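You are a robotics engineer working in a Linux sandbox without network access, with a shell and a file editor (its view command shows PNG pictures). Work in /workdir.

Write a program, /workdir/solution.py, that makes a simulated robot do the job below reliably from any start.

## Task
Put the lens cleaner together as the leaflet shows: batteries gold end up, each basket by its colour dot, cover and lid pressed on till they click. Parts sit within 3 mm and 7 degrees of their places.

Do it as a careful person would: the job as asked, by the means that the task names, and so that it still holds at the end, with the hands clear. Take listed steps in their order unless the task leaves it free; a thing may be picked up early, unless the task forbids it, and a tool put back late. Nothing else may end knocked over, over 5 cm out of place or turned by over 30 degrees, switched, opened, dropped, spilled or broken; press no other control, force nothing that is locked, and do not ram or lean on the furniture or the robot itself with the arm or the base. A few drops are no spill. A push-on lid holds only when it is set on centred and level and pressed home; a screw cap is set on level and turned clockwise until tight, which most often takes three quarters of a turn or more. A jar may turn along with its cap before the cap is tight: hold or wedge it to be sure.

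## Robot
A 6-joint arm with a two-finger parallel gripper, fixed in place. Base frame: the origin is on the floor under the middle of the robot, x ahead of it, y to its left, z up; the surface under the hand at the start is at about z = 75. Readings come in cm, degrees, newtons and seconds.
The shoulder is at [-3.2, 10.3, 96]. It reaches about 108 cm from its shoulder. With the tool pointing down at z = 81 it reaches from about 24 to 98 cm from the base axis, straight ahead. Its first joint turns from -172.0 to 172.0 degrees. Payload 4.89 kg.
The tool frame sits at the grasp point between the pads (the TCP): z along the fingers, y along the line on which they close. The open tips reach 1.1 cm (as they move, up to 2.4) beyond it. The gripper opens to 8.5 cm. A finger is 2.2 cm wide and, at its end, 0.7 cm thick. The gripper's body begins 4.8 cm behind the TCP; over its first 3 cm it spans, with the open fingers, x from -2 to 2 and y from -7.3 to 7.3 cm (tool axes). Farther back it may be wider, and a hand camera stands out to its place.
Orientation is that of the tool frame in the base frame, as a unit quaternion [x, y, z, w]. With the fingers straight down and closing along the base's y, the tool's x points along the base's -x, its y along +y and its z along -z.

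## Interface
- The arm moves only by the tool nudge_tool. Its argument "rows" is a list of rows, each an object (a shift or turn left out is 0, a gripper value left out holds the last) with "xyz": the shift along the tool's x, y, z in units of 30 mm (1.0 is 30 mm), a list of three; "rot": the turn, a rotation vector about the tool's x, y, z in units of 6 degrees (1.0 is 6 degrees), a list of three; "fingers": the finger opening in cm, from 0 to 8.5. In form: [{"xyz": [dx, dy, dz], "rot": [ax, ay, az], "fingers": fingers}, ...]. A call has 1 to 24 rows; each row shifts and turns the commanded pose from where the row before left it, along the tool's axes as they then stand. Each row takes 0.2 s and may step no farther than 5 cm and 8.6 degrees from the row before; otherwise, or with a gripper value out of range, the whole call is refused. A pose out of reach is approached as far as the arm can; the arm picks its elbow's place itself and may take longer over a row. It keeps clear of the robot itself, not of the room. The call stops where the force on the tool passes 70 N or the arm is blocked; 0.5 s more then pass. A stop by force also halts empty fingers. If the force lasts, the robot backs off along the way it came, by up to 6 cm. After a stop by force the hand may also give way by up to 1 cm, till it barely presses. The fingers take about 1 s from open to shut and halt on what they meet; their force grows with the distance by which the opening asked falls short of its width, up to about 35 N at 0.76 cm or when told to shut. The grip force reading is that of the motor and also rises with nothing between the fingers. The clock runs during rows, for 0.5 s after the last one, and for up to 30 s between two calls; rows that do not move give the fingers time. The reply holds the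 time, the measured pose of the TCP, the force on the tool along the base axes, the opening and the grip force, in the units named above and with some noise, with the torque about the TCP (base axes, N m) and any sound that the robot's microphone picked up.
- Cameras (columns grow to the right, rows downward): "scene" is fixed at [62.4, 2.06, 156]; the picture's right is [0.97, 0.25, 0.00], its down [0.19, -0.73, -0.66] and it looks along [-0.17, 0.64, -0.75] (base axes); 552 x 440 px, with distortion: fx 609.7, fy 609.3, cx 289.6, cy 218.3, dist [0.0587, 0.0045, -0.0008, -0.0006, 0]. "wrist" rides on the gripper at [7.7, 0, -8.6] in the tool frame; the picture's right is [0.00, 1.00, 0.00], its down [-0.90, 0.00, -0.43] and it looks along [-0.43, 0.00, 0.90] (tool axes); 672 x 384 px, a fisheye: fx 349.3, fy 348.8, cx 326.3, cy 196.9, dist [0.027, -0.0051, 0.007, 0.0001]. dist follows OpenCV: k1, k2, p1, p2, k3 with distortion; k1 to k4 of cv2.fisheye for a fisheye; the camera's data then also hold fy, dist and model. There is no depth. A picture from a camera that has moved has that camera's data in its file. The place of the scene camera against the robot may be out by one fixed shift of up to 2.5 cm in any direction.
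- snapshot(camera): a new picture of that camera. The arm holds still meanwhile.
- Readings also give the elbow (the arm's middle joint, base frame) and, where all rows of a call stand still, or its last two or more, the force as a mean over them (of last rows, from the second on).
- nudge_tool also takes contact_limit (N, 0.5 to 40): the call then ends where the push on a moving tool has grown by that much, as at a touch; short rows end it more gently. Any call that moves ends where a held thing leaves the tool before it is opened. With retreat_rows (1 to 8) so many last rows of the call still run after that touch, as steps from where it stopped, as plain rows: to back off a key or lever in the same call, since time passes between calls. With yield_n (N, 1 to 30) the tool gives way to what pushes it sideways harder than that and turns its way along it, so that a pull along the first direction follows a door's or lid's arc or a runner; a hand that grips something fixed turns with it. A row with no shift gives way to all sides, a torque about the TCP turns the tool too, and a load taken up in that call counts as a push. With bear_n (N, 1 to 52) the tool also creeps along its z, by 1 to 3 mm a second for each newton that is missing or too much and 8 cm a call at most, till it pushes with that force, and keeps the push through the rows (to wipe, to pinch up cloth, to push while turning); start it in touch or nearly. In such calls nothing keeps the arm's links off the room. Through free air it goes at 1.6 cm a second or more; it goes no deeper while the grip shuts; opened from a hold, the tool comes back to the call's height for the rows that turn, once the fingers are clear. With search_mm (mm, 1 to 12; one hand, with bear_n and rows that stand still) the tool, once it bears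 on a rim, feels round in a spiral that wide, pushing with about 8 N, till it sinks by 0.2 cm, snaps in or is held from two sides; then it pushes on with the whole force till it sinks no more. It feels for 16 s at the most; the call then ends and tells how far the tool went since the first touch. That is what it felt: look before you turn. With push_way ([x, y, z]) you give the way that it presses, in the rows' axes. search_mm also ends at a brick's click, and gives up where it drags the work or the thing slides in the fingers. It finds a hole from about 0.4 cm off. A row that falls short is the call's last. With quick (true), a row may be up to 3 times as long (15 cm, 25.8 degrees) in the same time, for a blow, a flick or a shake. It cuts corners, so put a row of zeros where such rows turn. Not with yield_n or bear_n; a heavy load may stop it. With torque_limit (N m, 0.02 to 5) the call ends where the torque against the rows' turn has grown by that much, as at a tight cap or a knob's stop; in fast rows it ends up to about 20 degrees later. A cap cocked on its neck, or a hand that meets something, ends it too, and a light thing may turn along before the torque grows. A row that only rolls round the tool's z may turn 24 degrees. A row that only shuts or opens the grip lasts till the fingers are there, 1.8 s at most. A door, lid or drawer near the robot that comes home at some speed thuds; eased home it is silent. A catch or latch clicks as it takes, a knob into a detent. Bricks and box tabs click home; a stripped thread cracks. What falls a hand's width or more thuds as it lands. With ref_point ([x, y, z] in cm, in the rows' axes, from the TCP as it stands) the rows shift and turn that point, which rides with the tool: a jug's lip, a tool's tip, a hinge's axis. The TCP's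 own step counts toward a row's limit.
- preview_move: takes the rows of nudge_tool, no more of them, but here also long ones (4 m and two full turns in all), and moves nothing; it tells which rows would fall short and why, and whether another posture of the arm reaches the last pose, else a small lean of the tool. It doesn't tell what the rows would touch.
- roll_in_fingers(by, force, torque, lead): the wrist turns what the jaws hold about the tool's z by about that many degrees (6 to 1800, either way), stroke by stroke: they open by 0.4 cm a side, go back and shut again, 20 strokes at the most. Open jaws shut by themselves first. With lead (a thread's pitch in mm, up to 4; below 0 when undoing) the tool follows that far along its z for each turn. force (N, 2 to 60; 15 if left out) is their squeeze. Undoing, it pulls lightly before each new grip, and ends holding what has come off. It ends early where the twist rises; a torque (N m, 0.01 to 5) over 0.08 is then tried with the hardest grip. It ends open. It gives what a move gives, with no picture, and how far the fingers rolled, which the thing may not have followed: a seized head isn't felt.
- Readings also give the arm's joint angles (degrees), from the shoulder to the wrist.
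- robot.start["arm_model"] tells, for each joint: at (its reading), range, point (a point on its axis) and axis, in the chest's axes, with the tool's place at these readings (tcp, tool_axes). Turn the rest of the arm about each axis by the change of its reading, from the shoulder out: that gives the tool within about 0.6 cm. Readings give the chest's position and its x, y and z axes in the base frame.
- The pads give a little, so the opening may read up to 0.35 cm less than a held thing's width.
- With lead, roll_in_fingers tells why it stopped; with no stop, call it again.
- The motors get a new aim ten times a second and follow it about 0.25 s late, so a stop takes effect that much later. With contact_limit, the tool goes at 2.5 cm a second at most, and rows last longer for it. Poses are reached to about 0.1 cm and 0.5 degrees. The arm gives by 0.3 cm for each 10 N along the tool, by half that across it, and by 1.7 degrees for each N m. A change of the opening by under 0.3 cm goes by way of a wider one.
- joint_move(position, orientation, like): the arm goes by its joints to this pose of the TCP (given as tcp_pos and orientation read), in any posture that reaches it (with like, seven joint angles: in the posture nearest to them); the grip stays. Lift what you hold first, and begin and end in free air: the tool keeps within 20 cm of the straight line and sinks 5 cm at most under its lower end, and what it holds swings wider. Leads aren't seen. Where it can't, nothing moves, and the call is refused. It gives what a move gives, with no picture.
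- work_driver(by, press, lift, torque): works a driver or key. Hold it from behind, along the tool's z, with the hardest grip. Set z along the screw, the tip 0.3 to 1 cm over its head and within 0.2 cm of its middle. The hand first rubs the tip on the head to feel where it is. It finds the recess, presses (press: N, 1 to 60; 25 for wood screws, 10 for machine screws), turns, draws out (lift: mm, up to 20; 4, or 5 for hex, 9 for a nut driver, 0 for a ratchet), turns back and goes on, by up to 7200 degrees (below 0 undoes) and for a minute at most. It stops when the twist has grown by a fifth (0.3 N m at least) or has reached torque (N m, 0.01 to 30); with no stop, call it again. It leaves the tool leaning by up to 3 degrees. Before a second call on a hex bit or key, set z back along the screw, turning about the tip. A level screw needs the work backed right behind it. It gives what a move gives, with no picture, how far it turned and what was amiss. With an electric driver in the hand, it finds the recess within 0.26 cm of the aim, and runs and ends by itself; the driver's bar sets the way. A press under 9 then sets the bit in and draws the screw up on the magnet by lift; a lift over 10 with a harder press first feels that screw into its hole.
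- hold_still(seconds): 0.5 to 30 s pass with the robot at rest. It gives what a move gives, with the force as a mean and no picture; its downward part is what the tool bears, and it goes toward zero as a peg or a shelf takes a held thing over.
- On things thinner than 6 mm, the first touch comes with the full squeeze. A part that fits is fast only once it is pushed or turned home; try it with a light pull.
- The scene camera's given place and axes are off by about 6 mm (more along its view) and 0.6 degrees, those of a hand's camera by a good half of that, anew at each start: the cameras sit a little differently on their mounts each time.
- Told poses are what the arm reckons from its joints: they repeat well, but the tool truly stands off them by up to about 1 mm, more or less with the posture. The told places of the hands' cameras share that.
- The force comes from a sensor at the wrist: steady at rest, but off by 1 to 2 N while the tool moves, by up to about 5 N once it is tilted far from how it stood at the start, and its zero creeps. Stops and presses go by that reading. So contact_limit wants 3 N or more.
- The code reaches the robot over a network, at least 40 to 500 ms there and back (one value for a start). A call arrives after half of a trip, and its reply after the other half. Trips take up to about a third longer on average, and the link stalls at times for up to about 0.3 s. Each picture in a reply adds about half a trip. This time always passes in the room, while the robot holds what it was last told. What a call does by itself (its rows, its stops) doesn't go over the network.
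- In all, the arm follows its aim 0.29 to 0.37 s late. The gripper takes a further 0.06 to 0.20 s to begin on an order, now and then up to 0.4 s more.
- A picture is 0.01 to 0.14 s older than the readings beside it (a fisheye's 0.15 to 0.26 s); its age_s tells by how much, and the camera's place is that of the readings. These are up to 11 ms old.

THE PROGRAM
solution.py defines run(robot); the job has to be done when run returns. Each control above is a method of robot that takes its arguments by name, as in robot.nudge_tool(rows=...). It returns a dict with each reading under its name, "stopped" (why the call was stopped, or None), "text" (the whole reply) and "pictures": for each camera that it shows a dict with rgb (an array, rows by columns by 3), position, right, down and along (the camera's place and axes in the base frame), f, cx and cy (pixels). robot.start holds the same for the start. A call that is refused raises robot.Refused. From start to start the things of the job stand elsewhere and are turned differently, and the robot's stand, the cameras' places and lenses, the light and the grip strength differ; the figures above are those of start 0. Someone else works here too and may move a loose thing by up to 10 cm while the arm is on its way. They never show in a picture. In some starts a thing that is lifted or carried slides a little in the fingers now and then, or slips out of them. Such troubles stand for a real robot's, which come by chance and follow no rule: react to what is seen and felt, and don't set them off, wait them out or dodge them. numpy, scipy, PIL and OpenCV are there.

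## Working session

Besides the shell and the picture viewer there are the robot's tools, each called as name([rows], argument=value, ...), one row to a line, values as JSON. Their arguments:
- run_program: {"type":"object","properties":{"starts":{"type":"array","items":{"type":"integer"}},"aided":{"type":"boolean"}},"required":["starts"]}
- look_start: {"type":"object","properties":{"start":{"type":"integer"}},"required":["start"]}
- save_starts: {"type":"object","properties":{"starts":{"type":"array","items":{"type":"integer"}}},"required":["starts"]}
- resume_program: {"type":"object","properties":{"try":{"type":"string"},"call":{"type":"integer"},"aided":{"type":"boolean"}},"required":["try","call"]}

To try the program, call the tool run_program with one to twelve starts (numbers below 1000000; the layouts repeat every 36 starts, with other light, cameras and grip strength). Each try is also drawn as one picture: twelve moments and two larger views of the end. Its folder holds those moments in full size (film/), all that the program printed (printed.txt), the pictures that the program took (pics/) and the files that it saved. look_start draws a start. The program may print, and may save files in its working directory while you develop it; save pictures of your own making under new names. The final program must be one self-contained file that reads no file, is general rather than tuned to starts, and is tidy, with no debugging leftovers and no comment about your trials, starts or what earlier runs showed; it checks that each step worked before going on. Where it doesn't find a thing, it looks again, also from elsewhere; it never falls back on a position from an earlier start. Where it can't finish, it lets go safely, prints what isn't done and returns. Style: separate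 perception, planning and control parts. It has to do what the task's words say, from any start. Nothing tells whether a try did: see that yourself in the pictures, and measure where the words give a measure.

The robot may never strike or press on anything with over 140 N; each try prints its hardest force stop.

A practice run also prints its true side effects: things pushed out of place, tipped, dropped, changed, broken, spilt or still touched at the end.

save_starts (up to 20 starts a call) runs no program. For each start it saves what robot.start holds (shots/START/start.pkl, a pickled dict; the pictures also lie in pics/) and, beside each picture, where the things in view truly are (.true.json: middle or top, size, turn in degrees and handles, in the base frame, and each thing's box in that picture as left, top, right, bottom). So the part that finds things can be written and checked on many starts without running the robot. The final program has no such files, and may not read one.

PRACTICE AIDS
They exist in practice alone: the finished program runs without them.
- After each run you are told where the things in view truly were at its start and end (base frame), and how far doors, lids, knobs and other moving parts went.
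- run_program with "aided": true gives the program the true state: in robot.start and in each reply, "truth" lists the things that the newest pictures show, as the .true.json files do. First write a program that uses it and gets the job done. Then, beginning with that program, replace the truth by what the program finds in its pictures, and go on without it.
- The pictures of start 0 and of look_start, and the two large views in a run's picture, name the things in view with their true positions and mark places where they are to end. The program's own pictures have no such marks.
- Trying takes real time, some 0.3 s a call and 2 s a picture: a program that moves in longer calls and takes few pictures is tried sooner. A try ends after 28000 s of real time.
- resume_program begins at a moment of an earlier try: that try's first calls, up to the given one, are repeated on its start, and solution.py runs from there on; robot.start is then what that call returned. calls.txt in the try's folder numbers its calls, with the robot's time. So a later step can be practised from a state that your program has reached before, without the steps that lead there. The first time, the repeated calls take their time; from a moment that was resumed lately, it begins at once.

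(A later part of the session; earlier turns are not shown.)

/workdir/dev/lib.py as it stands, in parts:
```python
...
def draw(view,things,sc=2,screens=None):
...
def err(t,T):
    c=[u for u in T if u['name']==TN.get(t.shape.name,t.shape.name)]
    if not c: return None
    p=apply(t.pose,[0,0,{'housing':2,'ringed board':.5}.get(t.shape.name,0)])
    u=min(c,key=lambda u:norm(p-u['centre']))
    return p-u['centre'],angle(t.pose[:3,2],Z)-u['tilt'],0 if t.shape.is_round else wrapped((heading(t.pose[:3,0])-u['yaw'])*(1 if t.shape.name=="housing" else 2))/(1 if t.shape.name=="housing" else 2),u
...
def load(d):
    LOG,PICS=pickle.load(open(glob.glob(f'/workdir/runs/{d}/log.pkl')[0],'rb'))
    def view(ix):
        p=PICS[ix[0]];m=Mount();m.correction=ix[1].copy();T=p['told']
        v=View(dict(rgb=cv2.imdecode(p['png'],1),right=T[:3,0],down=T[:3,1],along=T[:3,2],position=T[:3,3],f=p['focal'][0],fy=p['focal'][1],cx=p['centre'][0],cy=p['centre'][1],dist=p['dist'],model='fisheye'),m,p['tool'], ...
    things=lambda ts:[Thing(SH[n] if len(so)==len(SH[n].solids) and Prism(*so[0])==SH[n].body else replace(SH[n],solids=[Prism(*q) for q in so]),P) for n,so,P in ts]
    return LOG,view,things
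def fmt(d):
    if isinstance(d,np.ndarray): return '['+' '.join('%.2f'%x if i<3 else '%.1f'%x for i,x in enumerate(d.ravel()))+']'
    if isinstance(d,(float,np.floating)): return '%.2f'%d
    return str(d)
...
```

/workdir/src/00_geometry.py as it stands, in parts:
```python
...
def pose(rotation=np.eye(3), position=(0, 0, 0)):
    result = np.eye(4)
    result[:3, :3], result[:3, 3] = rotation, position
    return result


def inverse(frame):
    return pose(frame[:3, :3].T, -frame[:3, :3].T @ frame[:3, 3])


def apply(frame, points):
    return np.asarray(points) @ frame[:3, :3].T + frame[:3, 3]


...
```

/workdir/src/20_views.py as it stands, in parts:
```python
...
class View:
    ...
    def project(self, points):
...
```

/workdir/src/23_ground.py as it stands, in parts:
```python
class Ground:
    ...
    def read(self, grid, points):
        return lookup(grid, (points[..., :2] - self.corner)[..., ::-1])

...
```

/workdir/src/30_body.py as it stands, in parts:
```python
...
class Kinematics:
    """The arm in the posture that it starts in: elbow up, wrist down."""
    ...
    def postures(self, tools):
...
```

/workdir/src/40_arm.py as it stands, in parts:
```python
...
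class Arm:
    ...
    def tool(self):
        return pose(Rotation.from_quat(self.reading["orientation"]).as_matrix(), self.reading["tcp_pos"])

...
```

```bash
cd /workdir && cat dev/log.py dev/show.py; python dev/log.py 009_start14 | cut -c1-200 | grep -v look | head -120
```

```text
# log.py run [first last] [-n] [tags=a,b]
from lib import *
LOG,view,things=load(sys.argv[1]);nums=[int(a) for a in sys.argv[2:] if a.isdigit()] or [0,9999]
tags=[a[5:].split(',') for a in sys.argv if a.startswith('tags=')]
for i,(tag,ix,ts,data) in enumerate(LOG):
    if not nums[0]<=i<=nums[1] or (tags and not any(tag.startswith(t) for t in tags[0])): continue
    if tag=='look' and not tags: continue
    if tag=='nudge':
        r,o,aim,n=data
        extra={k:v for k,v in r.items() if k not in ('stopped','text','time_s','tcp_pos','orientation','force','ft_torque','gripper_width','gripper_force','joint angles','elbow','chest position','chest axes','mean force') and not k.startswith(('joints allow','stopped'))}
        if '-n' in sys.argv or r['stopped'] or extra or 'bear_n' in o: print(i,' n',n,'t%.0f'%r['time_s'],fmt(np.array(r['tcp_pos'])),'F',r.get('mean force',r['force']),'w',r['gripper_width'],{k:v for k,v in o.items() if k!='push_way'} or '',(r['stopped'] or '').replace('stopped in','').replace('the force on the tool changed by as much as was asked','TOUCH').split('; the commanded')[0][:110],extra or '')
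    else: print(i,tag,ts[0][0] if ts else '',*map(fmt,data))
# show.py run scale idx...   -> dev/a.png
from lib import *
LOG,view,things=load(sys.argv[1]);ims=[];sc=float(sys.argv[2])
for i in map(int,sys.argv[3:]):
    tag,ix,ts,data=LOG[i];im=draw(view(ix),things(ts))
    if sc>=1.5: im=im[:700,300:1010]
    im=cv2.resize(im,None,fx=sc/2,fy=sc/2,interpolation=cv2.INTER_AREA);cv2.putText(im,f'{i} {tag}',(3,14),0,.5,(0,255,255));ims.append(im)
c=2 if sc!=1.5 else 3
while len(ims)>1 and len(ims)%c: ims.append(ims[0]*0)
cv2.imwrite('dev/a.png',np.vstack([np.hstack(ims[i:i+c]) for i in range(0,len(ims),c)]))
13 survey housing [] 2 [58.02 57.97]
15 confirm battery [-0.03 -0.04 0.01 0.0 -0.0 -0.3] (0.78, 0.84, 0.94, 50)
17 confirm battery [-0.03 -0.01 -0.00 0.0 -0.1 -0.3] (0.76, 0.82, 0.94, 50)
19 plan  battery True 0.78 1.40 0.07 0.00
22 gripped battery [-0.03 0.01 0.00 -0.1 -0.1 0.0] (0.73, 0.81, 0.95, 34)
25 held0 battery [-0.00 -0.00 -0.00 -0.0 -0.0 0.0] [0.73 0.74 0.64]
26 confirm housing [-0.01 -0.04 -0.02 -0.0 0.0 -0.0] (0.86, 0.88, 0.94, 186)
29 lowered  [0.01 0.03 0.43 -0.1 -0.0 0.2] 0.30
32 confirm housing [0.02 0.01 -0.02 0.0 0.0 -0.0] (0.87, 0.89, 0.96, 201)
33 seated battery [-0.00 -0.00 -0.00 0.2 -0.0 -0.0] (0.62, 0.72, 0.9, 25)
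35 confirm battery [-0.00 0.00 0.00 0.0 -0.1 -0.0] (0.79, 0.86, 0.94, 50)
37 plan  battery True 1.45 1.40 0.13 0.08
40 gripped battery [-0.04 -0.06 0.00 0.1 0.0 0.0] (0.69, 0.76, 0.95, 40)
43 held2 battery [0.10 0.02 0.08 -0.8 -0.6 0.0] [0.40 0.62 0.67]
44 confirm housing [-0.10 0.10 0.02 -0.1 0.1 0.0] (0.9, 0.91, 0.97, 238)
46  n 20 t76 [68.60 56.95 85.21] F [0.3, 0.9, 0.0] w 1.4 {'contact_limit': 6.0}  row 5: TOUCH 
47 lowered  [0.02 0.02 3.63 0.0 -0.2 0.3] 0.30
50 held0 battery [-0.00 -0.00 -0.00 -0.0 -0.0 0.0] [0.70 0.73 0.73]
51 confirm housing [0.01 0.02 -0.01 -0.0 -0.0 0.1] (0.89, 0.9, 0.97, 238)
53  n 20 t82 [68.56 56.97 85.21] F [-0.2, 0.8, 0.7] w 1.4 {'contact_limit': 6.0}  row 5: TOUCH 
54 lowered  [-0.02 0.02 3.64 0.0 -0.1 -0.3] 0.30
55  n 7 t88 [68.59 56.83 81.82] F [0.11, 0.01, 2.67] w 1.4 {'bear_n': 6.0, 'search_mm': 3}  row 7: it sank and bears again, or is held from two sides {'the tool went since the first touch': [0.04, -0.
57 searched  [0.02 -0.12 0.25 -0.2 0.1 -0.2]
60 confirm housing [-0.06 0.02 0.00 -0.0 0.0 0.3] (0.89, 0.9, 0.98, 257)
61 seated battery [0.00 -0.00 -0.00 0.4 0.1 0.0] (0.68, 0.8, 0.86, 23)
64 confirm battery cover [-0.16 -0.09 0.02 -0.0 -0.0 -0.2] (0.85, 0.89, 0.91, 73)
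66 plan  battery cover True 0.56 4.70 0.07 0.22
69 gripped battery cover [-0.02 0.02 -0.00 -0.0 -0.0 0.5] (0.75, 0.91, 0.74, 53)
72 held0 battery cover [-0.00 -0.00 -0.00 0.0 0.0 -0.0] [0.80 0.84 0.86]
73 confirm housing [0.10 -0.11 0.02 0.1 -0.0 -0.0] (0.89, 0.91, 0.97, 156)
75  n 20 t120 [69.26 55.88 82.83] F [0.4, 0.5, 1.6] w 4.68 {'contact_limit': 6.0}  row 14: TOUCH 
76 lowered  [0.09 -0.03 1.17 0.0 -0.1 -0.1] 0.00
79 held0 battery cover [-0.00 -0.00 -0.00 0.0 0.0 -0.0] [0.81 0.84 0.84]
80 confirm housing [-0.01 0.01 -0.01 0.1 -0.0 0.1] (0.89, 0.92, 0.98, 154)
82  n 20 t129 [69.16 55.96 81.66] F [-0.77, -0.57, 3.97] w 4.68 {'contact_limit': 6.0}  {'heard': 'snap'}
83 lowered  [0.00 0.04 0.00 0.0 -0.1 0.4] 0.00
84  n 7 t132 [69.16 55.96 81.66] F [-3.03, -2.11, 13.92] w 4.68 {'bear_n': 16.0}  
86 pressed  [0.00 0.04 0.00 0.0 -0.1 0.4] snap
89 confirm housing [-0.03 -0.02 -0.02 -0.0 0.1 0.1] (0.86, 0.87, 0.97, 186)
90 seated battery cover [0.00 -0.00 -0.00 -0.2 0.3 0.6] (0.88, 0.94, 0.99, 56)
92 confirm rinsing tank [0.03 0.05 -0.06 0.0 -0.0 0.1] (0.78, 0.8, 0.99, 143)
94 plan  rinsing tank True 1.34 3.60 16.01 15.81
97 gripped rinsing tank [-0.03 0.01 0.02 -0.0 -0.1 -0.1] (0.67, 0.69, 0.98, 125)
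100 held0 rinsing tank [0.00 0.00 0.00 0.0 -0.0 0.0] [0.71 0.72 0.75]
101 confirm housing [0.03 -0.01 0.09 0.1 -0.3 -0.0] (0.84, 0.87, 0.99, 115)
104 lowered  [0.05 -0.01 -0.08 0.0 0.0 -0.0] 0.00
107 confirm housing [0.02 -0.01 -0.04 0.2 -0.0 0.1] (0.81, 0.83, 0.97, 192)
108 seated rinsing tank [0.00 -0.01 -0.06 0.2 0.3 0.1] (0.78, 0.8, 0.98, 126)
110 confirm red basket [-0.02 -0.03 -0.01 0.1 -0.1 0.0] (0.85, 0.89, 0.99, 83)
112 plan  red basket True 1.42 2.48 0.14 0.26
115 gripped red basket [-0.01 0.00 0.01 -0.0 -0.4 0.0] (0.78, 0.82, 0.94, 68)
118 held0 red basket [0.00 0.00 0.00 -0.0 -0.0 0.0] [0.76 0.80 0.81]
119 confirm housing [-0.06 0.02 0.01 0.1 -0.0 0.1] (0.8, 0.83, 0.98, 112)
121  n 10 t182 [62.55 52.74 83.23] F [0.1, 0.0, -0.2] w 2.48 {'contact_limit': 6.0}  row 5: TOUCH 
122 lowered  [0.05 0.08 1.99 -0.2 0.1 0.0] 0.90
125 held0 red basket [0.00 0.00 0.00 -0.0 -0.0 0.0] [0.73 0.78 0.79]
126 confirm housing [0.00 0.01 0.01 0.0 0.2 -0.1] (0.78, 0.81, 0.98, 115)
129 lowered  [-0.02 -0.02 0.92 -0.0 0.3 0.2] 0.90
132 confirm housing [0.01 -0.01 -0.02 0.1 -0.1 0.0] (0.77, 0.79, 0.99, 194)
133 seated red basket [0.00 0.00 0.02 0.1 -0.3 -0.0] (0.77, 0.82, 0.99, 60)
136 confirm blue basket [-0.13 0.08 -0.00 -0.0 -0.0 0.1] (0.69, 0.77, 0.97, 35)
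138 plan  blue basket False 13.09 2.48 28.61 65.00
141 gripped blue basket [-0.27 -0.02 0.12 0.0 -0.0 0.0] (0.64, 0.96, 0.92, 8)
145 held2 blue basket [0.22 0.02 -0.28 0.3 0.8 0.7] [0.53 0.71 0.89]
147  n 11 t233 [38.14 58.02 77.31] F [-1.4, 1.1, 1.6] w 2.44 {'contact_limit': 4.0}  row 9: TOUCH 
148  n 3 t234 [38.14 58.02 77.31] F [-1.61, 1.15, 0.72] w 3.64   {'heard': 'thud'}
151 confirm blue basket [-0.18 -0.25 0.00 -0.0 0.0 -0.4] (0.05, 0.25, 0.04, 83)
152 SETBACK  the blue basket is not where it was
166 survey housing ['blue basket'] 2 [58.02 57.97]
179 survey housing ['blue basket'] 2 [58.02 57.97]
180 SETBACK  the blue basket is not in sight
194 survey housing ['blue basket'] 2 [58.02 57.97]
207 survey housing ['blue basket'] 2 [58.02 57.97]
208 SETBACK  the blue basket is not in sight
222 survey housing ['blue basket'] 2 [58.02 57.97]
235 survey housing ['blue basket'] 2 [58.02 57.97]
236 SETBACK  the blue basket is not in sight
250 survey housing ['blue basket'] 2 [58.02 57.97]
263 survey housing ['blue basket'] 2 [58.02 57.97]
264 SETBACK  the blue basket is not in sight
```

View /workdir/runs/009_start14/film.png

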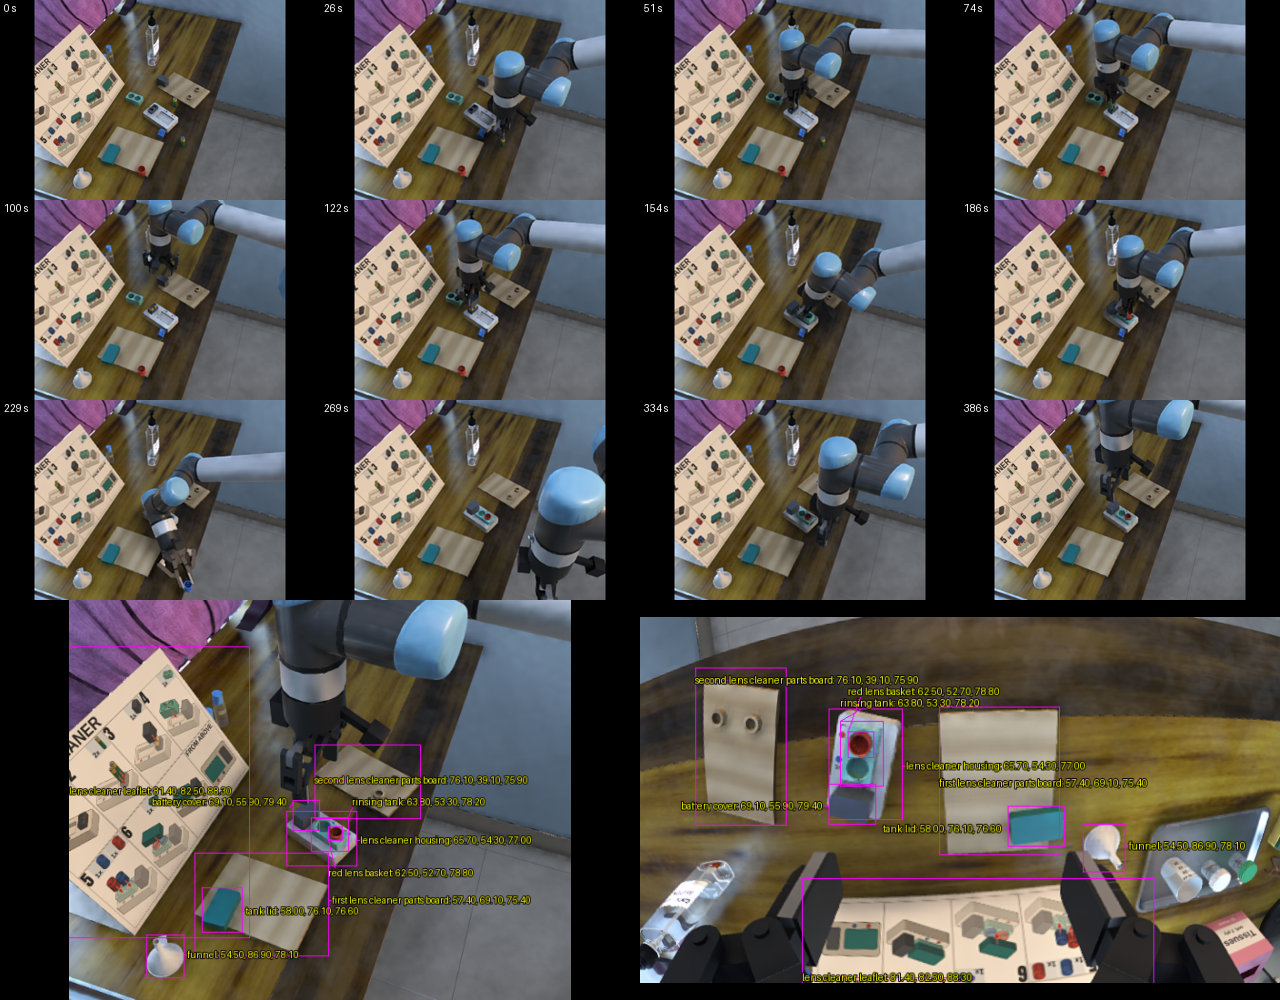

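```bash
cd /workdir && python dev/show.py 009_start14 1 136 141 145 151; python dev/log.py 009_start6 | cut -c1-200 | grep -v confirm | head -70;  python dev/log.py 009_start4 tags=plan,low,sear,SET,held1,held2;python dev/log.py 009_start10 tags=plan,low,sear,SET,held1,held2
```

```text
13 survey housing [] 2 [66.17 -29.81]
17 plan  battery True 1.42 1.40 16.14 16.00
20 gripped battery [-0.07 0.03 0.03 0.0 -0.2 -0.0] (0.68, 0.74, 0.96, 44)
23 held0 battery [-0.00 0.00 -0.00 0.0 -0.0 -0.0] [0.59 0.62 0.65]
27 lowered  [-0.02 0.01 0.87 -0.3 -0.1 0.4] 0.90
31 seated battery [-0.00 -0.00 0.00 0.4 -0.4 -0.0] (0.65, 0.74, 0.93, 28)
35 plan  battery False 20.70 1.40 3.03 0.00
38 gripped battery [0.00 -0.01 -0.01 -0.0 -0.2 0.1] (0.59, 0.64, 0.88, 45)
41 held0 battery [0.00 0.00 0.00 -0.0 0.0 0.0] [0.42 0.47 0.47]
43  n 11 t94 [40.61 -36.87 77.99] F [1.1, 0.0, 0.8] w 1.41 {'contact_limit': 4.0}  row 8: TOUCH 
49 plan  battery False 17.88 4.88 0.30 0.00
52 gripped battery [0.04 0.01 -0.01 0.0 -0.0 -0.1] (0.63, 0.68, 0.98, 62)
54  n 18 t131 [41.11 -37.80 79.60] F [0.3, 0.1, 0.1] w 3.91   row 16: the held thing left the tool 
55 SETBACK  the battery slipped out of the fingers
69 survey housing [] 2 [66.17 -29.81]
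74 plan  battery True 8.37 1.40 23.49 65.00
77 gripped battery [0.01 -0.01 -0.01 -0.0 -0.2 -0.1] (0.61, 0.68, 0.95, 33)
79  n 41 t191 [46.22 -34.21 85.78] F [0.9, 0.5, 0.9] w 0.4   row 10: the held thing left the tool 
80 SETBACK  the battery slipped out of the fingers
95 survey housing [] 2 [66.17 -29.81]
100 plan  battery True 8.69 1.40 27.31 65.00
103 gripped battery [-0.04 -0.01 0.03 -0.0 -0.0 -0.0] (0.33, 0.48, 0.63, 33)
107 held2 battery [-0.27 -0.01 0.42 -0.1 0.3 -0.2] [0.33 0.38 0.45]
110  n 17 t266 [63.68 -12.76 83.57] F [-1.7, -0.4, 3.3] w 1.41 {'contact_limit': 6.0}  row 7: TOUCH 
111 lowered  [-0.00 -0.01 3.03 0.1 0.3 0.2] 0.90
114 held0 battery [0.00 -0.00 0.00 -0.0 -0.0 -0.0] [0.51 0.52 0.52]
117  n 17 t273 [63.67 -12.78 83.55] F [-1.9, -0.3, 3.0] w 1.41 {'contact_limit': 6.0}  row 7: TOUCH 
118 lowered  [0.02 -0.02 3.01 -0.4 -0.1 -0.3] 0.90
119  n 7 t285 [63.60 -12.60 81.97] F [-1.86, -0.79, 6.18] w 1.41 {'bear_n': 6.0, 'search_mm': 3}  row 7: it sank and bears again, or is held from two sides {'the tool went since the first touch': [-0.
121 searched  [-0.06 0.14 1.55 -0.4 -0.2 1.1]
124 held2 battery [0.11 0.01 0.24 0.0 4.0 0.0] [0.15 0.35 0.41]
127  n 17 t295 [63.74 -12.75 83.54] F [-1.4, -0.8, 2.2] w 1.41 {'contact_limit': 6.0}  row 8: TOUCH 
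128 lowered  [0.02 -0.04 2.81 -0.1 0.1 -0.1] 0.90
129  n 7 t313 [64.04 -12.85 83.22] F [-1.94, -0.48, 7.01] w 1.41 {'bear_n': 6.0, 'search_mm': 3}  {'the tool went since the first touch': [0.28, -0.1, -0.29]}
131 searched  [0.31 -0.12 2.50 0.1 0.2 0.5]
134 held1 battery [0.20 0.00 -0.11 -0.1 -1.1 -0.3] [0.24 0.47 0.46]
137  n 15 t322 [63.75 -12.68 83.19] F [-1.0, -0.2, 2.5] w 1.41 {'contact_limit': 6.0}  row 8: TOUCH 
138 lowered  [-0.00 -0.01 2.74 -0.2 0.1 -0.1] 1.20
139  n 7 t340 [63.68 -12.89 82.88] F [-1.7, -0.69, 6.89] w 1.41 {'bear_n': 6.0, 'search_mm': 3}  {'the tool went since the first touch': [-0.1, -0.22, -0.3]}
141 searched  [-0.20 -0.22 2.43 -0.2 -0.2 1.0]
144  n 42 t353 [31.51 -50.93 87.46] F [1.2, 1.7, -0.8] w 1.41   row 14: the arm was blocked (forearm on something outside) {'the forearm leant on something, up to 46 N': '', 'stops so far': 1}
145 SETBACK  the arm was stopped on its way
146  n 3 t355 [31.55 -50.91 89.03] F [1.44, 2.34, -0.97] w 1.41   {'stops so far': 1}
147  n 14 t358 [39.90 -31.35 105.09] F [0.53, -0.09, -0.64] w 1.41   {'stops so far': 1}
149  n 6 t361 [47.30 -20.69 105.05] F [0.62, 0.33, -0.72] w 1.41   {'stops so far': 1}
151  n 6 t363 [51.45 -8.29 105.00] F [0.62, 0.33, -0.38] w 1.41   {'stops so far': 1}
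153  n 7 t366 [71.07 -11.85 104.91] F [1.51, -0.02, -0.38] w 1.41   {'stops so far': 1}
155  n 7 t369 [65.23 -29.61 104.95] F [0.58, -0.1, -0.51] w 1.41   {'stops so far': 1}
157  n 7 t371 [54.54 -44.94 105.02] F [0.33, -0.33, -0.4] w 1.41   {'stops so far': 1}
159 survey housing [] 2 [66.17 -29.81]
160  n 25 t384 [31.83 -49.12 81.96] F [1.7, 2.8, -0.7] w 1.41   {'stops so far': 1}
161  n 25 t385 [31.84 -49.12 81.98] F [1.42, 2.41, -0.61] w 1.41   {'stops so far': 1}
162 held1 battery [0.35 -0.01 -0.18 0.2 2.7 0.4] [0.11 0.43 0.43]
163  n 3 t387 [31.85 -49.06 80.92] F [1.87, 1.87, -0.75] w 1.41   {'stops so far': 1}
164  n 11 t390 [31.84 -49.06 79.22] F [1.38, 1.95, -0.48] w 1.41 {'contact_limit': 4.0}  {'stops so far': 1}
165  n 3 t392 [31.86 -49.04 79.10] F [1.4, 2.44, -0.26] w 2.6   {'stops so far': 1}
166  n 5 t394 [31.56 -50.22 80.61] F [1.2, 2.1, -0.8] w 2.6   row 4: the arm was blocked (forearm on something outside) {'the forearm leant on something, up to 23 N': '', 'stops so far': 2}
167  n 17 t400 [33.14 -46.79 85.13] F [0.51, -0.33, -0.29] w 3.4   {'stops so far': 2}
169  n 3 t404 [33.11 -47.23 84.06] F [0.63, 0.2, -0.09] w 3.4   {'stops so far': 2}
170 plan  battery True 1.23 1.40 0.05 0.00
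171  n 11 t407 [33.13 -47.23 80.52] F [0.57, 0.08, 0.17] w 3.4 {'contact_limit': 6.0}  {'stops so far': 2}
172  n 3 t409 [33.11 -47.23 80.52] F [0.71, 0.1, 0.18] w 1.41   {'stops so far': 2}
173 gripped battery [-0.06 -0.05 -0.01 0.0 0.1 0.0] (0.6, 0.67, 0.95, 38)
174  n 5 t411 [33.10 -47.18 83.56] F [0.72, 0.29, -0.88] w 1.41   {'stops so far': 2}
175  n 27 t417 [61.75 -14.53 88.46] F [0.5, -0.5, -0.5] w 1.41   {'stops so far': 2}
176  n 27 t418 [61.78 -14.54 85.91] F [1.11, -0.19, -0.21] w 1.41   {'stops so far': 2}
177 held2 battery [0.23 0.01 -0.41 -0.8 -0.5 0.0] [0.50 0.55 0.63]
179  n 3 t420 [62.01 -14.22 84.85] F [0.89, -0.31, -0.08] w 1.41   {'stops so far': 2}
180  n 17 t425 [62.02 -14.27 82.00] F [0.26, 1.26, 0.17] w 1.41 {'contact_limit': 6.0}  {'stops so far': 2}
181 lowered  [-0.00 -0.06 0.95 0.1 0.0 0.2] 0.90
17 plan  battery True 0.78 1.40 0.07 0.00
23 held1 battery [0.00 -0.02 0.01 -0.2 -0.6 0.0] [0.68 0.76 0.79]
27 lowered  [-0.04 -0.05 0.24 0.1 -0.0 0.1] 0.30
35 plan  battery True 1.09 1.40 0.10 0.30
45 lowered  [0.03 0.00 0.36 0.1 0.0 -0.1] 0.30
53 plan  battery cover True 0.47 4.70 0.09 0.57
63 lowered  [0.01 -0.01 1.31 0.1 -0.1 -0.0] 0.00
70 lowered  [-0.06 0.07 1.26 -0.3 -0.1 0.0] 0.00
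73 searched  [-0.16 -0.13 0.07 -0.4 -0.2 -0.7]
84 plan  rinsing tank True 0.93 3.60 0.03 0.10
94 lowered  [0.03 -0.04 -0.06 0.1 -0.0 0.1] 0.00
102 plan  red basket True 1.42 2.48 0.12 0.28
108 SETBACK  the red basket slipped out of the fingers
126 plan  red basket True 1.41 2.48 0.11 0.00
132 held1 red basket [-0.00 -0.02 -0.03 1.1 -0.8 0.0] [0.60 0.69 0.71]
136 lowered  [-0.01 -0.06 0.93 0.2 -0.0 0.2] 0.90
144 plan  blue basket False 8.23 2.48 44.93 45.00
151 held2 blue basket [-0.13 -0.01 0.19 0.2 -0.6 -0.2] [0.68 0.75 0.82]
159 plan  blue basket True 1.61 2.48 0.16 0.23
169 lowered  [-0.00 -0.00 1.88 0.3 0.2 0.2] 0.90
176 lowered  [-0.00 -0.02 0.88 -0.1 0.3 0.1] 0.90
184 plan  tank lid True 1.45 4.10 0.15 0.28
194 lowered  [-0.01 0.01 0.16 0.2 0.1 0.3] 0.00
17 plan  battery True 0.79 1.40 0.10 0.00
27 lowered  [0.02 0.08 0.39 0.1 0.0 0.1] 0.30
35 plan  battery True 9.55 1.40 28.48 65.20
42 held2 battery [-0.17 -0.02 0.28 0.1 1.7 0.2] [0.27 0.41 0.47]
46 lowered  [-0.02 0.04 3.05 0.0 -0.0 0.4] 1.20
53 lowered  [-0.01 0.04 3.05 0.0 0.0 -0.0] 1.20
56 searched  [0.09 -0.30 0.68 -0.8 -0.4 0.7]
64 plan  battery cover True 0.39 2.80 0.14 0.34
74 lowered  [-0.01 0.04 1.22 -0.2 0.3 0.3] 0.00
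81 lowered  [0.01 -0.02 0.01 -0.1 0.4 -0.1] 0.00
92 plan  rinsing tank True 0.77 3.60 0.02 0.38
102 lowered  [-0.01 0.00 -0.03 -0.1 -0.0 -0.1] 0.00
110 plan  blue basket True 1.41 2.48 0.11 0.12
120 lowered  [0.00 -0.02 0.90 0.1 -0.2 -0.2] 0.90
128 plan  red basket True 1.42 2.48 0.12 0.18
138 lowered  [0.00 0.04 0.92 -0.0 -0.0 0.1] 0.90
146 plan  tank lid True 1.67 4.10 0.09 0.29
156 lowered  [0.03 0.01 0.04 0.2 -0.1 -0.1] 0.00
```

View /workdir/dev/a.png

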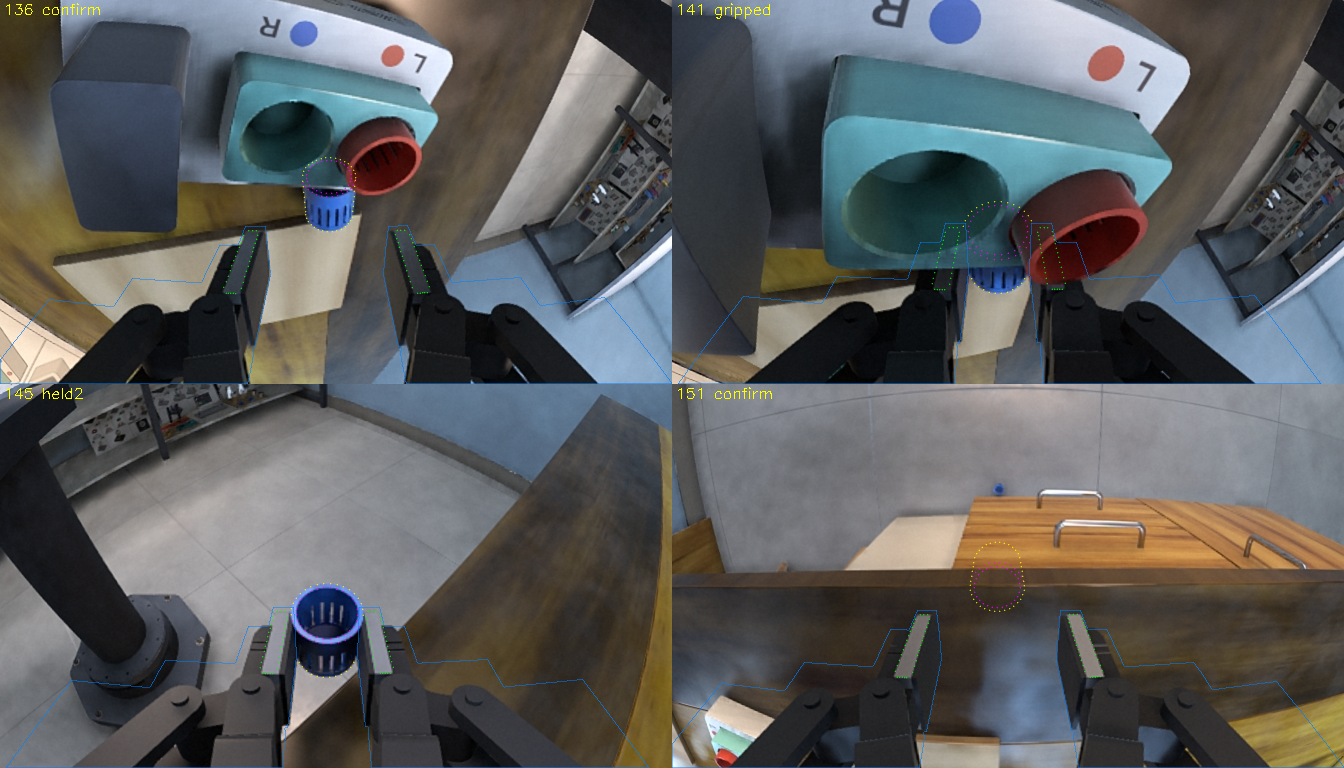

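```bash
cd /workdir && cat > dev/held.py <<'EOF'
# in-hand estimate vs truth (tool frame)
from lib import *
for d in sys.argv[1:]:
  for f in sorted(glob.glob(f'/workdir/runs/{d}')):
    LOG,view,things=load(f.split('/')[-1]);print('==',f[14:])
    for i,(tag,ix,ts,data) in enumerate(LOG):
        if tag=='gripped' or tag.startswith('held'):
            v=view(ix);t=things(ts)[0];r=err(t,v.truth)
            if not r: print(i,tag,'no truth');continue
            true=apply(inverse(v.tool),r[3]['centre'])
            if tag=='gripped': t0=true
            rel=''
            if LOG[i+1][0]=='confirm':
                h=err(things(LOG[i+1][2])[0],v.truth)
                if h: rel='rel '+fmt(r[0]-h[0])
            print(i,tag,t.shape.name[:8],'true moved',fmt(true-t0),'err',fmt(r[0]@v.tool[:3,:3]),'tilt %.1f true %.0f'%(r[1]+r[3]['tilt'],r[3]['tilt']),rel)
EOF
python dev/held.py 009_start6 009_start14 009_start10; python dev/show.py 009_start6 1.5 77 103 107 124 173 177
```

```text
== 009_start6
20 gripped battery true moved [0.00 0.00 0.00] err [-0.06 -0.02 -0.02] tilt 0.3 true 0 
23 held0 battery true moved [0.03 0.01 -0.09] err [-0.10 -0.04 0.08] tilt 0.3 true 1 rel [0.05 0.04 0.03]
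38 gripped battery true moved [0.00 0.00 0.00] err [-0.03 -0.05 -0.03] tilt 92.8 true 90 
41 held0 battery true moved [0.02 0.06 0.07] err [-0.04 -0.12 -0.10] tilt 89.8 true 89 
52 gripped battery true moved [0.00 0.00 0.00] err [0.06 0.07 -0.16] tilt 89.4 true 90 
77 gripped battery true moved [0.00 0.00 0.00] err [-0.03 0.01 0.04] tilt 88.6 true 90 
103 gripped battery true moved [0.00 0.00 0.00] err [-0.18 0.03 0.11] tilt 92.3 true 90 
107 held2 battery true moved [-0.07 0.22 0.00] err [-0.33 -0.19 0.50] tilt 0.5 true 3 rel [-0.09 -0.22 -0.43]
114 held0 battery true moved [-0.16 0.17 -0.04] err [-0.24 -0.15 0.54] tilt 0.2 true 2 rel [-0.14 -0.21 -0.37]
124 held2 battery true moved [0.06 0.13 -0.02] err [-0.36 -0.09 0.77] tilt 3.9 true 6 rel [-0.30 -0.28 -0.57]
134 held1 battery true moved [0.39 0.19 -0.20] err [-0.49 -0.15 0.83] tilt 1.2 true 2 rel [-0.22 -0.28 -0.75]
162 held1 battery true moved [0.71 -0.01 -0.13] err [-0.46 0.04 0.58] tilt 2.7 true 5 
173 gripped battery true moved [0.00 0.00 0.00] err [-0.25 -0.09 0.43] tilt 0.4 true 0 
177 held2 battery true moved [0.00 0.00 -0.04] err [-0.02 -0.09 0.05] tilt 1.0 true 0 rel [0.00 0.03 0.03]
192 gripped battery  true moved [0.00 0.00 0.00] err [-0.12 -0.06 0.11] tilt 0.2 true 0 
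195 held0 battery  true moved [-0.01 -0.08 0.02] err [-0.10 0.03 0.09] tilt 0.2 true 0 rel [0.07 0.05 -0.00]
213 gripped rinsing  true moved [0.00 0.00 0.00] err [-0.02 -0.13 0.14] tilt 0.1 true 0 
216 held1 rinsing  true moved [0.10 -0.10 0.41] err [-0.13 -0.03 0.17] tilt 1.0 true 0 rel [0.07 -0.00 -0.13]
231 gripped red bask true moved [0.00 0.00 0.00] err [-0.01 -0.03 -0.11] tilt 0.5 true 0 
234 held0 red bask true moved [-0.09 0.03 -0.01] err [0.08 -0.06 -0.09] tilt 0.2 true 1 rel [-0.08 0.09 0.15]
249 gripped blue bas true moved [0.00 0.00 0.00] err [-0.06 -0.11 -0.05] tilt 0.5 true 0 
252 held0 blue bas true moved [-0.01 -0.05 -0.04] err [-0.05 -0.06 -0.00] tilt 0.5 true 1 rel [0.01 0.05 0.09]
267 gripped tank lid true moved [0.00 0.00 0.00] err [-0.11 -0.17 0.07] tilt 0.8 true 1 
270 held0 tank lid true moved [0.05 -0.12 -0.03] err [-0.16 -0.05 0.09] tilt 1.0 true 1 rel [0.06 -0.06 -0.02]
== 009_start14
22 gripped battery true moved [0.00 0.00 0.00] err [-0.07 -0.05 0.12] tilt 0.2 true 0 
25 held0 battery true moved [-0.03 -0.09 -0.05] err [-0.04 0.04 0.17] tilt 0.1 true 0 rel [-0.07 0.01 -0.05]
40 gripped battery true moved [0.00 0.00 0.00] err [-0.07 -0.04 0.09] tilt 0.2 true 1 
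43 held2 battery true moved [0.11 0.01 0.30] err [-0.07 -0.04 -0.13] tilt 1.1 true 0 rel [-0.00 -0.09 0.25]
50 held0 battery true moved [0.08 0.03 0.20] err [-0.04 -0.05 -0.04] tilt 0.0 true 1 rel [0.01 -0.12 0.16]
69 gripped battery  true moved [0.00 0.00 0.00] err [-0.04 -0.13 0.16] tilt 0.1 true 0 
72 held0 battery  true moved [0.02 -0.15 0.06] err [-0.06 0.03 0.09] tilt 0.3 true 0 rel [-0.01 0.06 0.01]
79 held0 battery  true moved [0.01 -0.14 0.04] err [-0.06 0.01 0.12] tilt 0.1 true 0 rel [-0.00 0.04 -0.01]
97 gripped rinsing  true moved [0.00 0.00 0.00] err [-0.13 0.00 0.17] tilt 0.1 true 0 
100 held0 rinsing  true moved [0.00 -0.01 0.02] err [-0.13 0.01 0.16] tilt 0.2 true 0 rel [0.10 0.02 -0.08]
115 gripped red bask true moved [0.00 0.00 0.00] err [-0.04 -0.05 -0.04] tilt 0.5 true 0 
118 held0 red bask true moved [-0.07 -0.04 0.03] err [0.04 -0.01 -0.07] tilt 0.1 true 0 rel [-0.03 -0.09 0.13]
125 held0 red bask true moved [-0.09 -0.11 0.03] err [0.05 0.06 -0.07] tilt 0.7 true 0 rel [-0.09 -0.04 0.12]
141 gripped blue bas true moved [0.00 0.00 0.00] err [-0.26 -0.07 0.27] tilt 89.7 true 90 
145 held2 blue bas true moved [-0.03 -0.00 -0.11] err [-0.01 -0.04 0.10] tilt 1.2 true 1 
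== 009_start10
20 gripped battery true moved [0.00 0.00 0.00] err [-0.06 0.03 0.18] tilt 0.0 true 1 
23 held0 battery true moved [-0.01 0.01 -0.00] err [-0.04 0.02 0.18] tilt 0.2 true 1 rel [-0.05 0.04 -0.02]
38 gripped battery true moved [0.00 0.00 0.00] err [-0.30 -0.01 0.27] tilt 93.5 true 90 
42 held2 battery true moved [0.07 -0.06 0.01] err [-0.45 0.01 0.49] tilt 2.1 true 4 rel [0.17 -0.12 -0.46]
49 held0 battery true moved [0.04 -0.09 0.01] err [-0.42 0.05 0.49] tilt 0.2 true 2 rel [0.07 -0.18 -0.44]
67 gripped battery  true moved [0.00 0.00 0.00] err [-0.11 0.00 0.20] tilt 0.2 true 0 
70 held0 battery  true moved [0.01 -0.07 0.06] err [-0.12 0.07 0.14] tilt 0.5 true 1 rel [-0.02 0.03 0.02]
77 held0 battery  true moved [0.05 -0.04 0.06] err [-0.16 0.05 0.14] tilt 0.5 true 1 rel [-0.03 0.11 0.01]
95 gripped rinsing  true moved [0.00 0.00 0.00] err [-0.07 0.03 0.17] tilt 0.2 true 0 
98 held0 rinsing  true moved [-0.08 0.07 -0.02] err [0.00 -0.04 0.19] tilt 0.3 true 0 rel [0.02 0.04 -0.07]
113 gripped blue bas true moved [0.00 0.00 0.00] err [-0.01 0.05 -0.00] tilt 0.4 true 1 
116 held0 blue bas true moved [-0.00 0.04 0.01] err [-0.00 0.01 -0.01] tilt 0.2 true 1 rel [0.01 0.08 0.14]
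131 gripped red bask true moved [0.00 0.00 0.00] err [-0.03 -0.01 -0.02] tilt 0.4 true 0 
134 held0 red bask true moved [-0.07 -0.04 0.02] err [0.05 0.03 -0.04] tilt 0.3 true 0 rel [-0.01 0.05 0.16]
149 gripped tank lid true moved [0.00 0.00 0.00] err [-0.15 0.06 0.11] tilt 0.4 true 1 
152 held0 tank lid true moved [-0.13 0.15 -0.03] err [-0.03 -0.09 0.14] tilt 0.5 true 1 rel [0.07 0.01 -0.02]
```

View /workdir/dev/a.png

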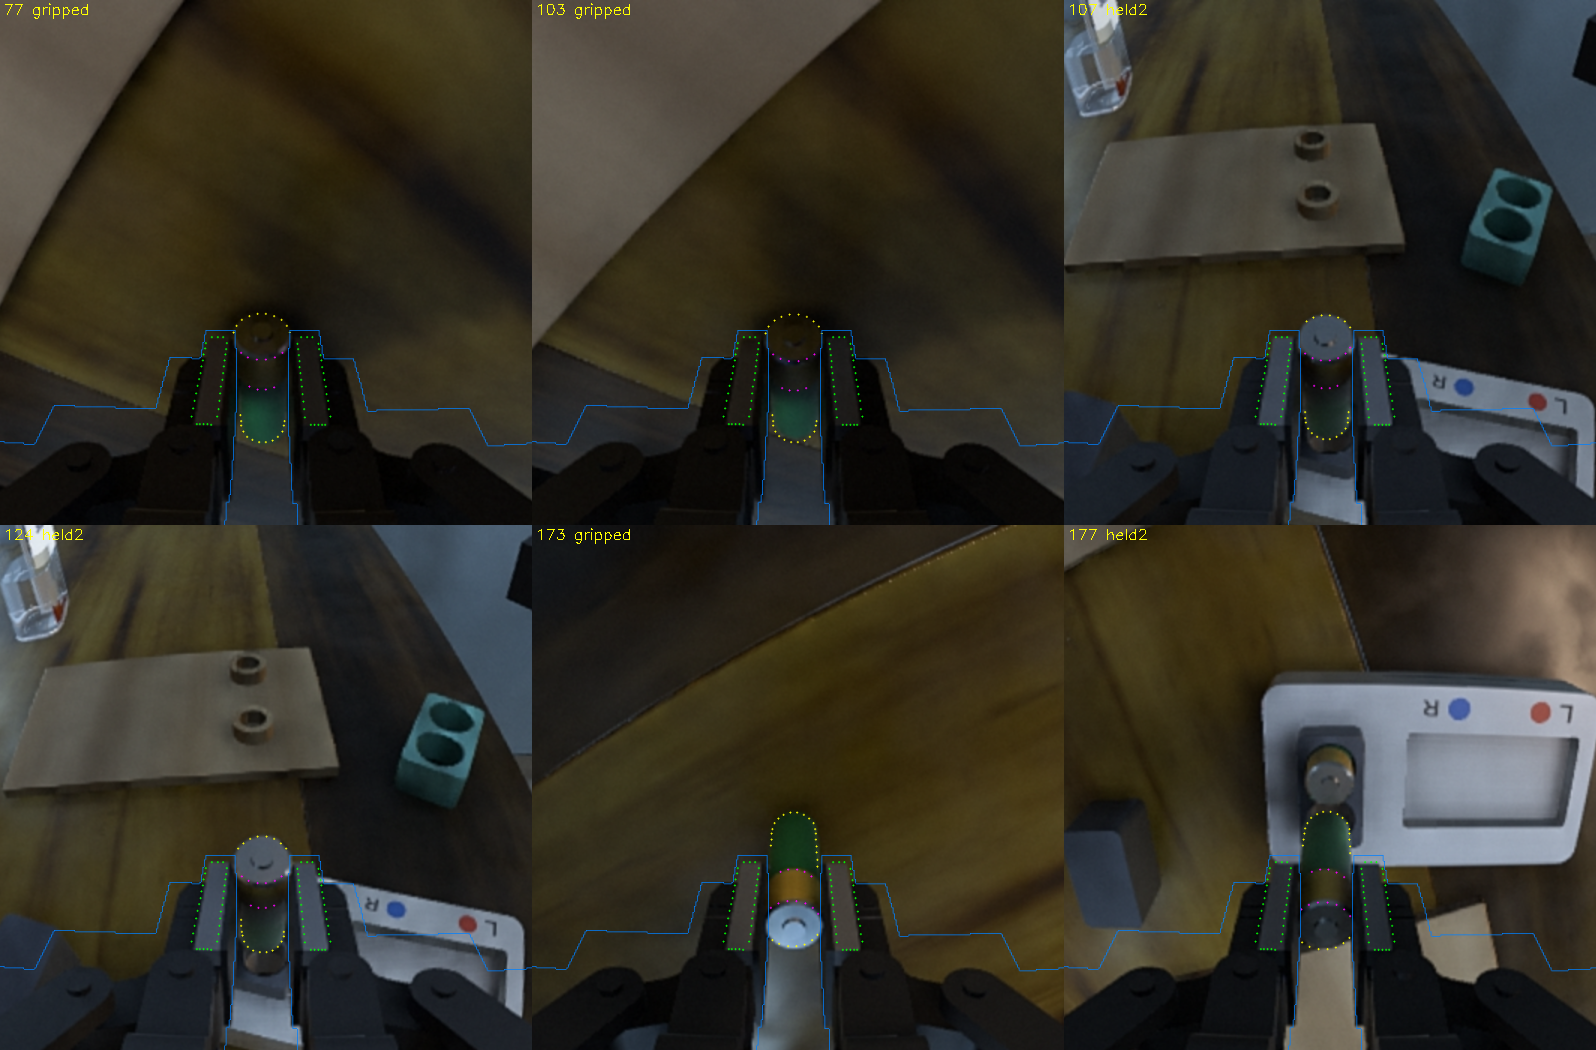

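View /workdir/runs/009_start6/film.png

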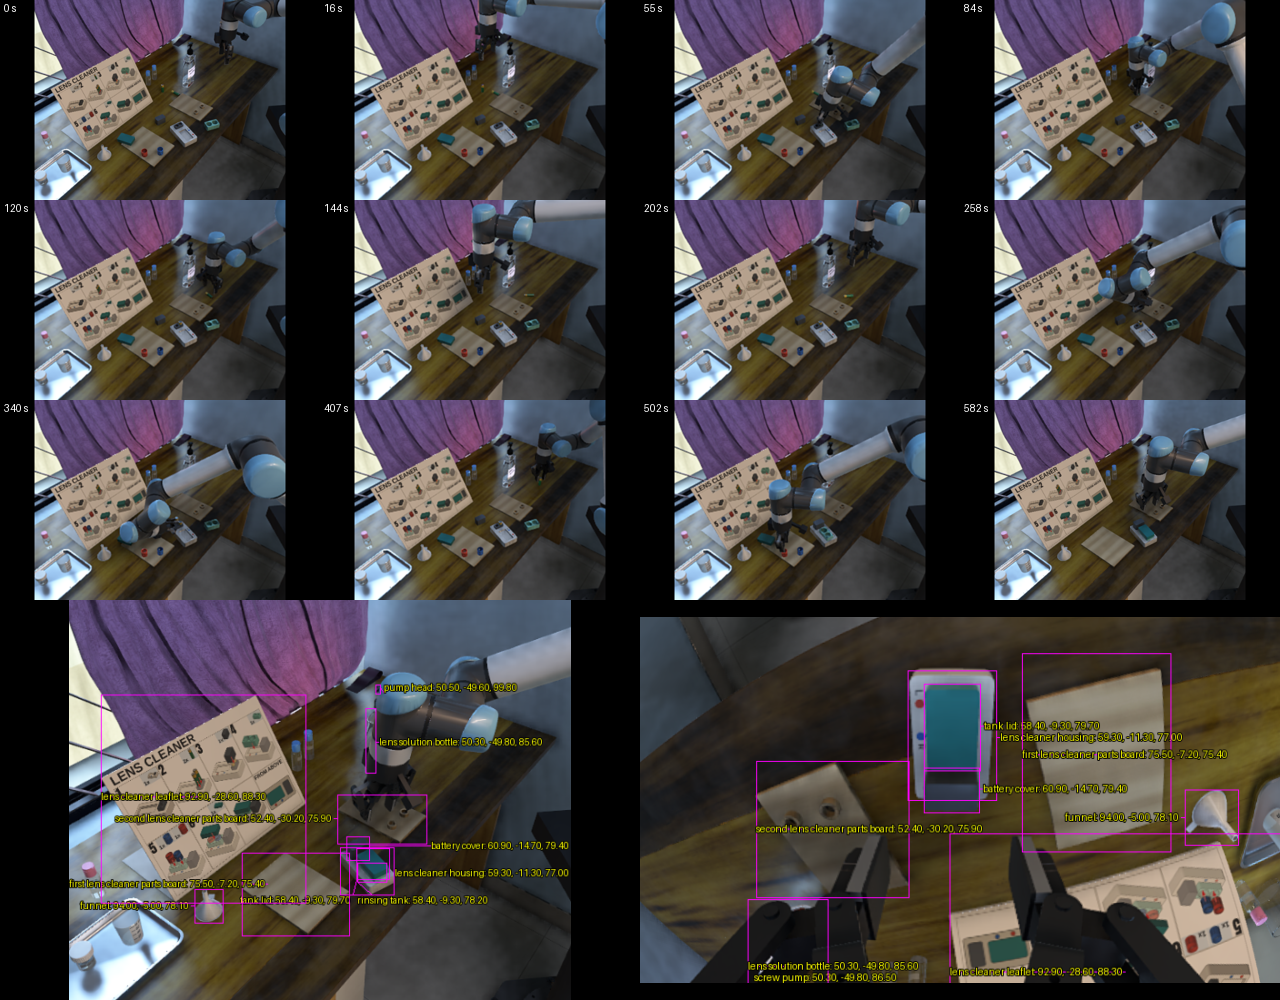

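```bash
cd /workdir && cat dev/t8.py; cat > dev/t9.py <<'EOF'
exec(open('/workdir/dev/lib.py').read())
LOG,view,things=load('009_start6');K=Kinematics(pickle.load(open('shots/6/start.pkl','rb')))
for i in (144,166):
    r=LOG[i][3][0];T=pose(Rotation.from_quat(r['orientation']).as_matrix(),r['tcp_pos']);L=K.postures(T[None]).links[0]
    print(r['elbow'],((L-[50.3,-49.8,75])@np.array([[-.707,-.707,0],[.707,-.707,0],[0,0,1]]).T).round(0).tolist())
ims=[]
for d,i in (('009_start6',173),('009_start6',177),('009_start6',107),('009_start14',22),('009_start10',38),('009_start10',42)):
    LOG,view,things=load(d);v=view(LOG[i][1]);t=things(LOG[i][2])[0];u=v.project(t.position).astype(int)
    im=draw(v,[t],4);ims.append(im[4*(u[1]-60):4*(u[1]+60),4*(u[0]-30):4*(u[0]+30)])
cv2.imwrite('dev/a.png',np.hstack(ims))
EOF
python dev/t9.py
```

```text
from lib import *
for s in map(int,sys.argv[1:]):
    V,F,c,T=survey_data(s)
    K=Kinematics(pickle.load(open(f'shots/{s}/start.pkl','rb')))
    sc=Scene();sc.housing=F[0];sc.loose=[levelled(t) for t in F if t.shape in PARTS];sc.boards=[t for t in F if t.shape in BOARDS];sc.ground=Ground(V,c,F)
    sc.housing.pose=levelled(F[0]).pose
    P=Planner(K,sc);print('==',s);t0=time.time()
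    for step in STEPS:
        for _ in range(5):
            seats=[x for x in step if x not in sc.filled]
            if not seats: break
            t=P.next_transfer(seats)
            if t.cost==np.inf:
                print('  NONE',seats[0].shape.name);sc.loose.remove([p for p in sc.loose if p.shape is seats[0].shape][0]);sc.set_filled(sc.filled+seats[:1]);continue
            f=lambda r:'%.1f t%.0f r%.0f'%(r.cost,angle(r.tool[:3,2],-Z),K.postures(r.tool[None]).roll[0])
            rt=P.route(shifted(t.pick.tool,3*Z),shifted(t.put.tool,4*Z),(t.grasp.width,),Thing(t.part.shape,inverse(t.grasp.tool)))
            if t.cost>3.5 or rt is None: print('  ',t.part.shape.colour,'seat' if t.seat else 'REST','%.1f g%.1f w%.1f'%(t.cost,t.grasp.cost,t.grasp.width),'| pick',f(t.pick),'| put',f(t.put),rt and len(rt))
            if t.seat: sc.loose.remove(t.part);sc.set_filled(sc.filled+[t.seat])
            else: t.part.pose=t.put.part
    print('   time %.0f'%(time.time()-t0))
[7.78, -29.01, 127.0] [[34.0, -7.0, 25.0], [36.0, -6.0, 27.0], [30.0, -11.0, 34.0], [29.0, -12.0, 36.0], [32.0, -9.0, 29.0], [34.0, -15.0, 34.0], [39.0, -20.0, 34.0], [36.0, -24.0, 36.0], [32.0, -28.0, 39.0], [29.0, -32.0, 42.0], [25.0, -35.0, 45.0]]
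[7.5, -31.39, 124.61] [[34.0, -7.0, 18.0], [36.0, -7.0, 19.0], [30.0, -12.0, 26.0], [29.0, -13.0, 28.0], [32.0, -10.0, 22.0], [35.0, -16.0, 26.0], [39.0, -21.0, 26.0], [36.0, -24.0, 30.0], [33.0, -28.0, 33.0], [29.0, -31.0, 37.0], [26.0, -35.0, 41.0]]
```

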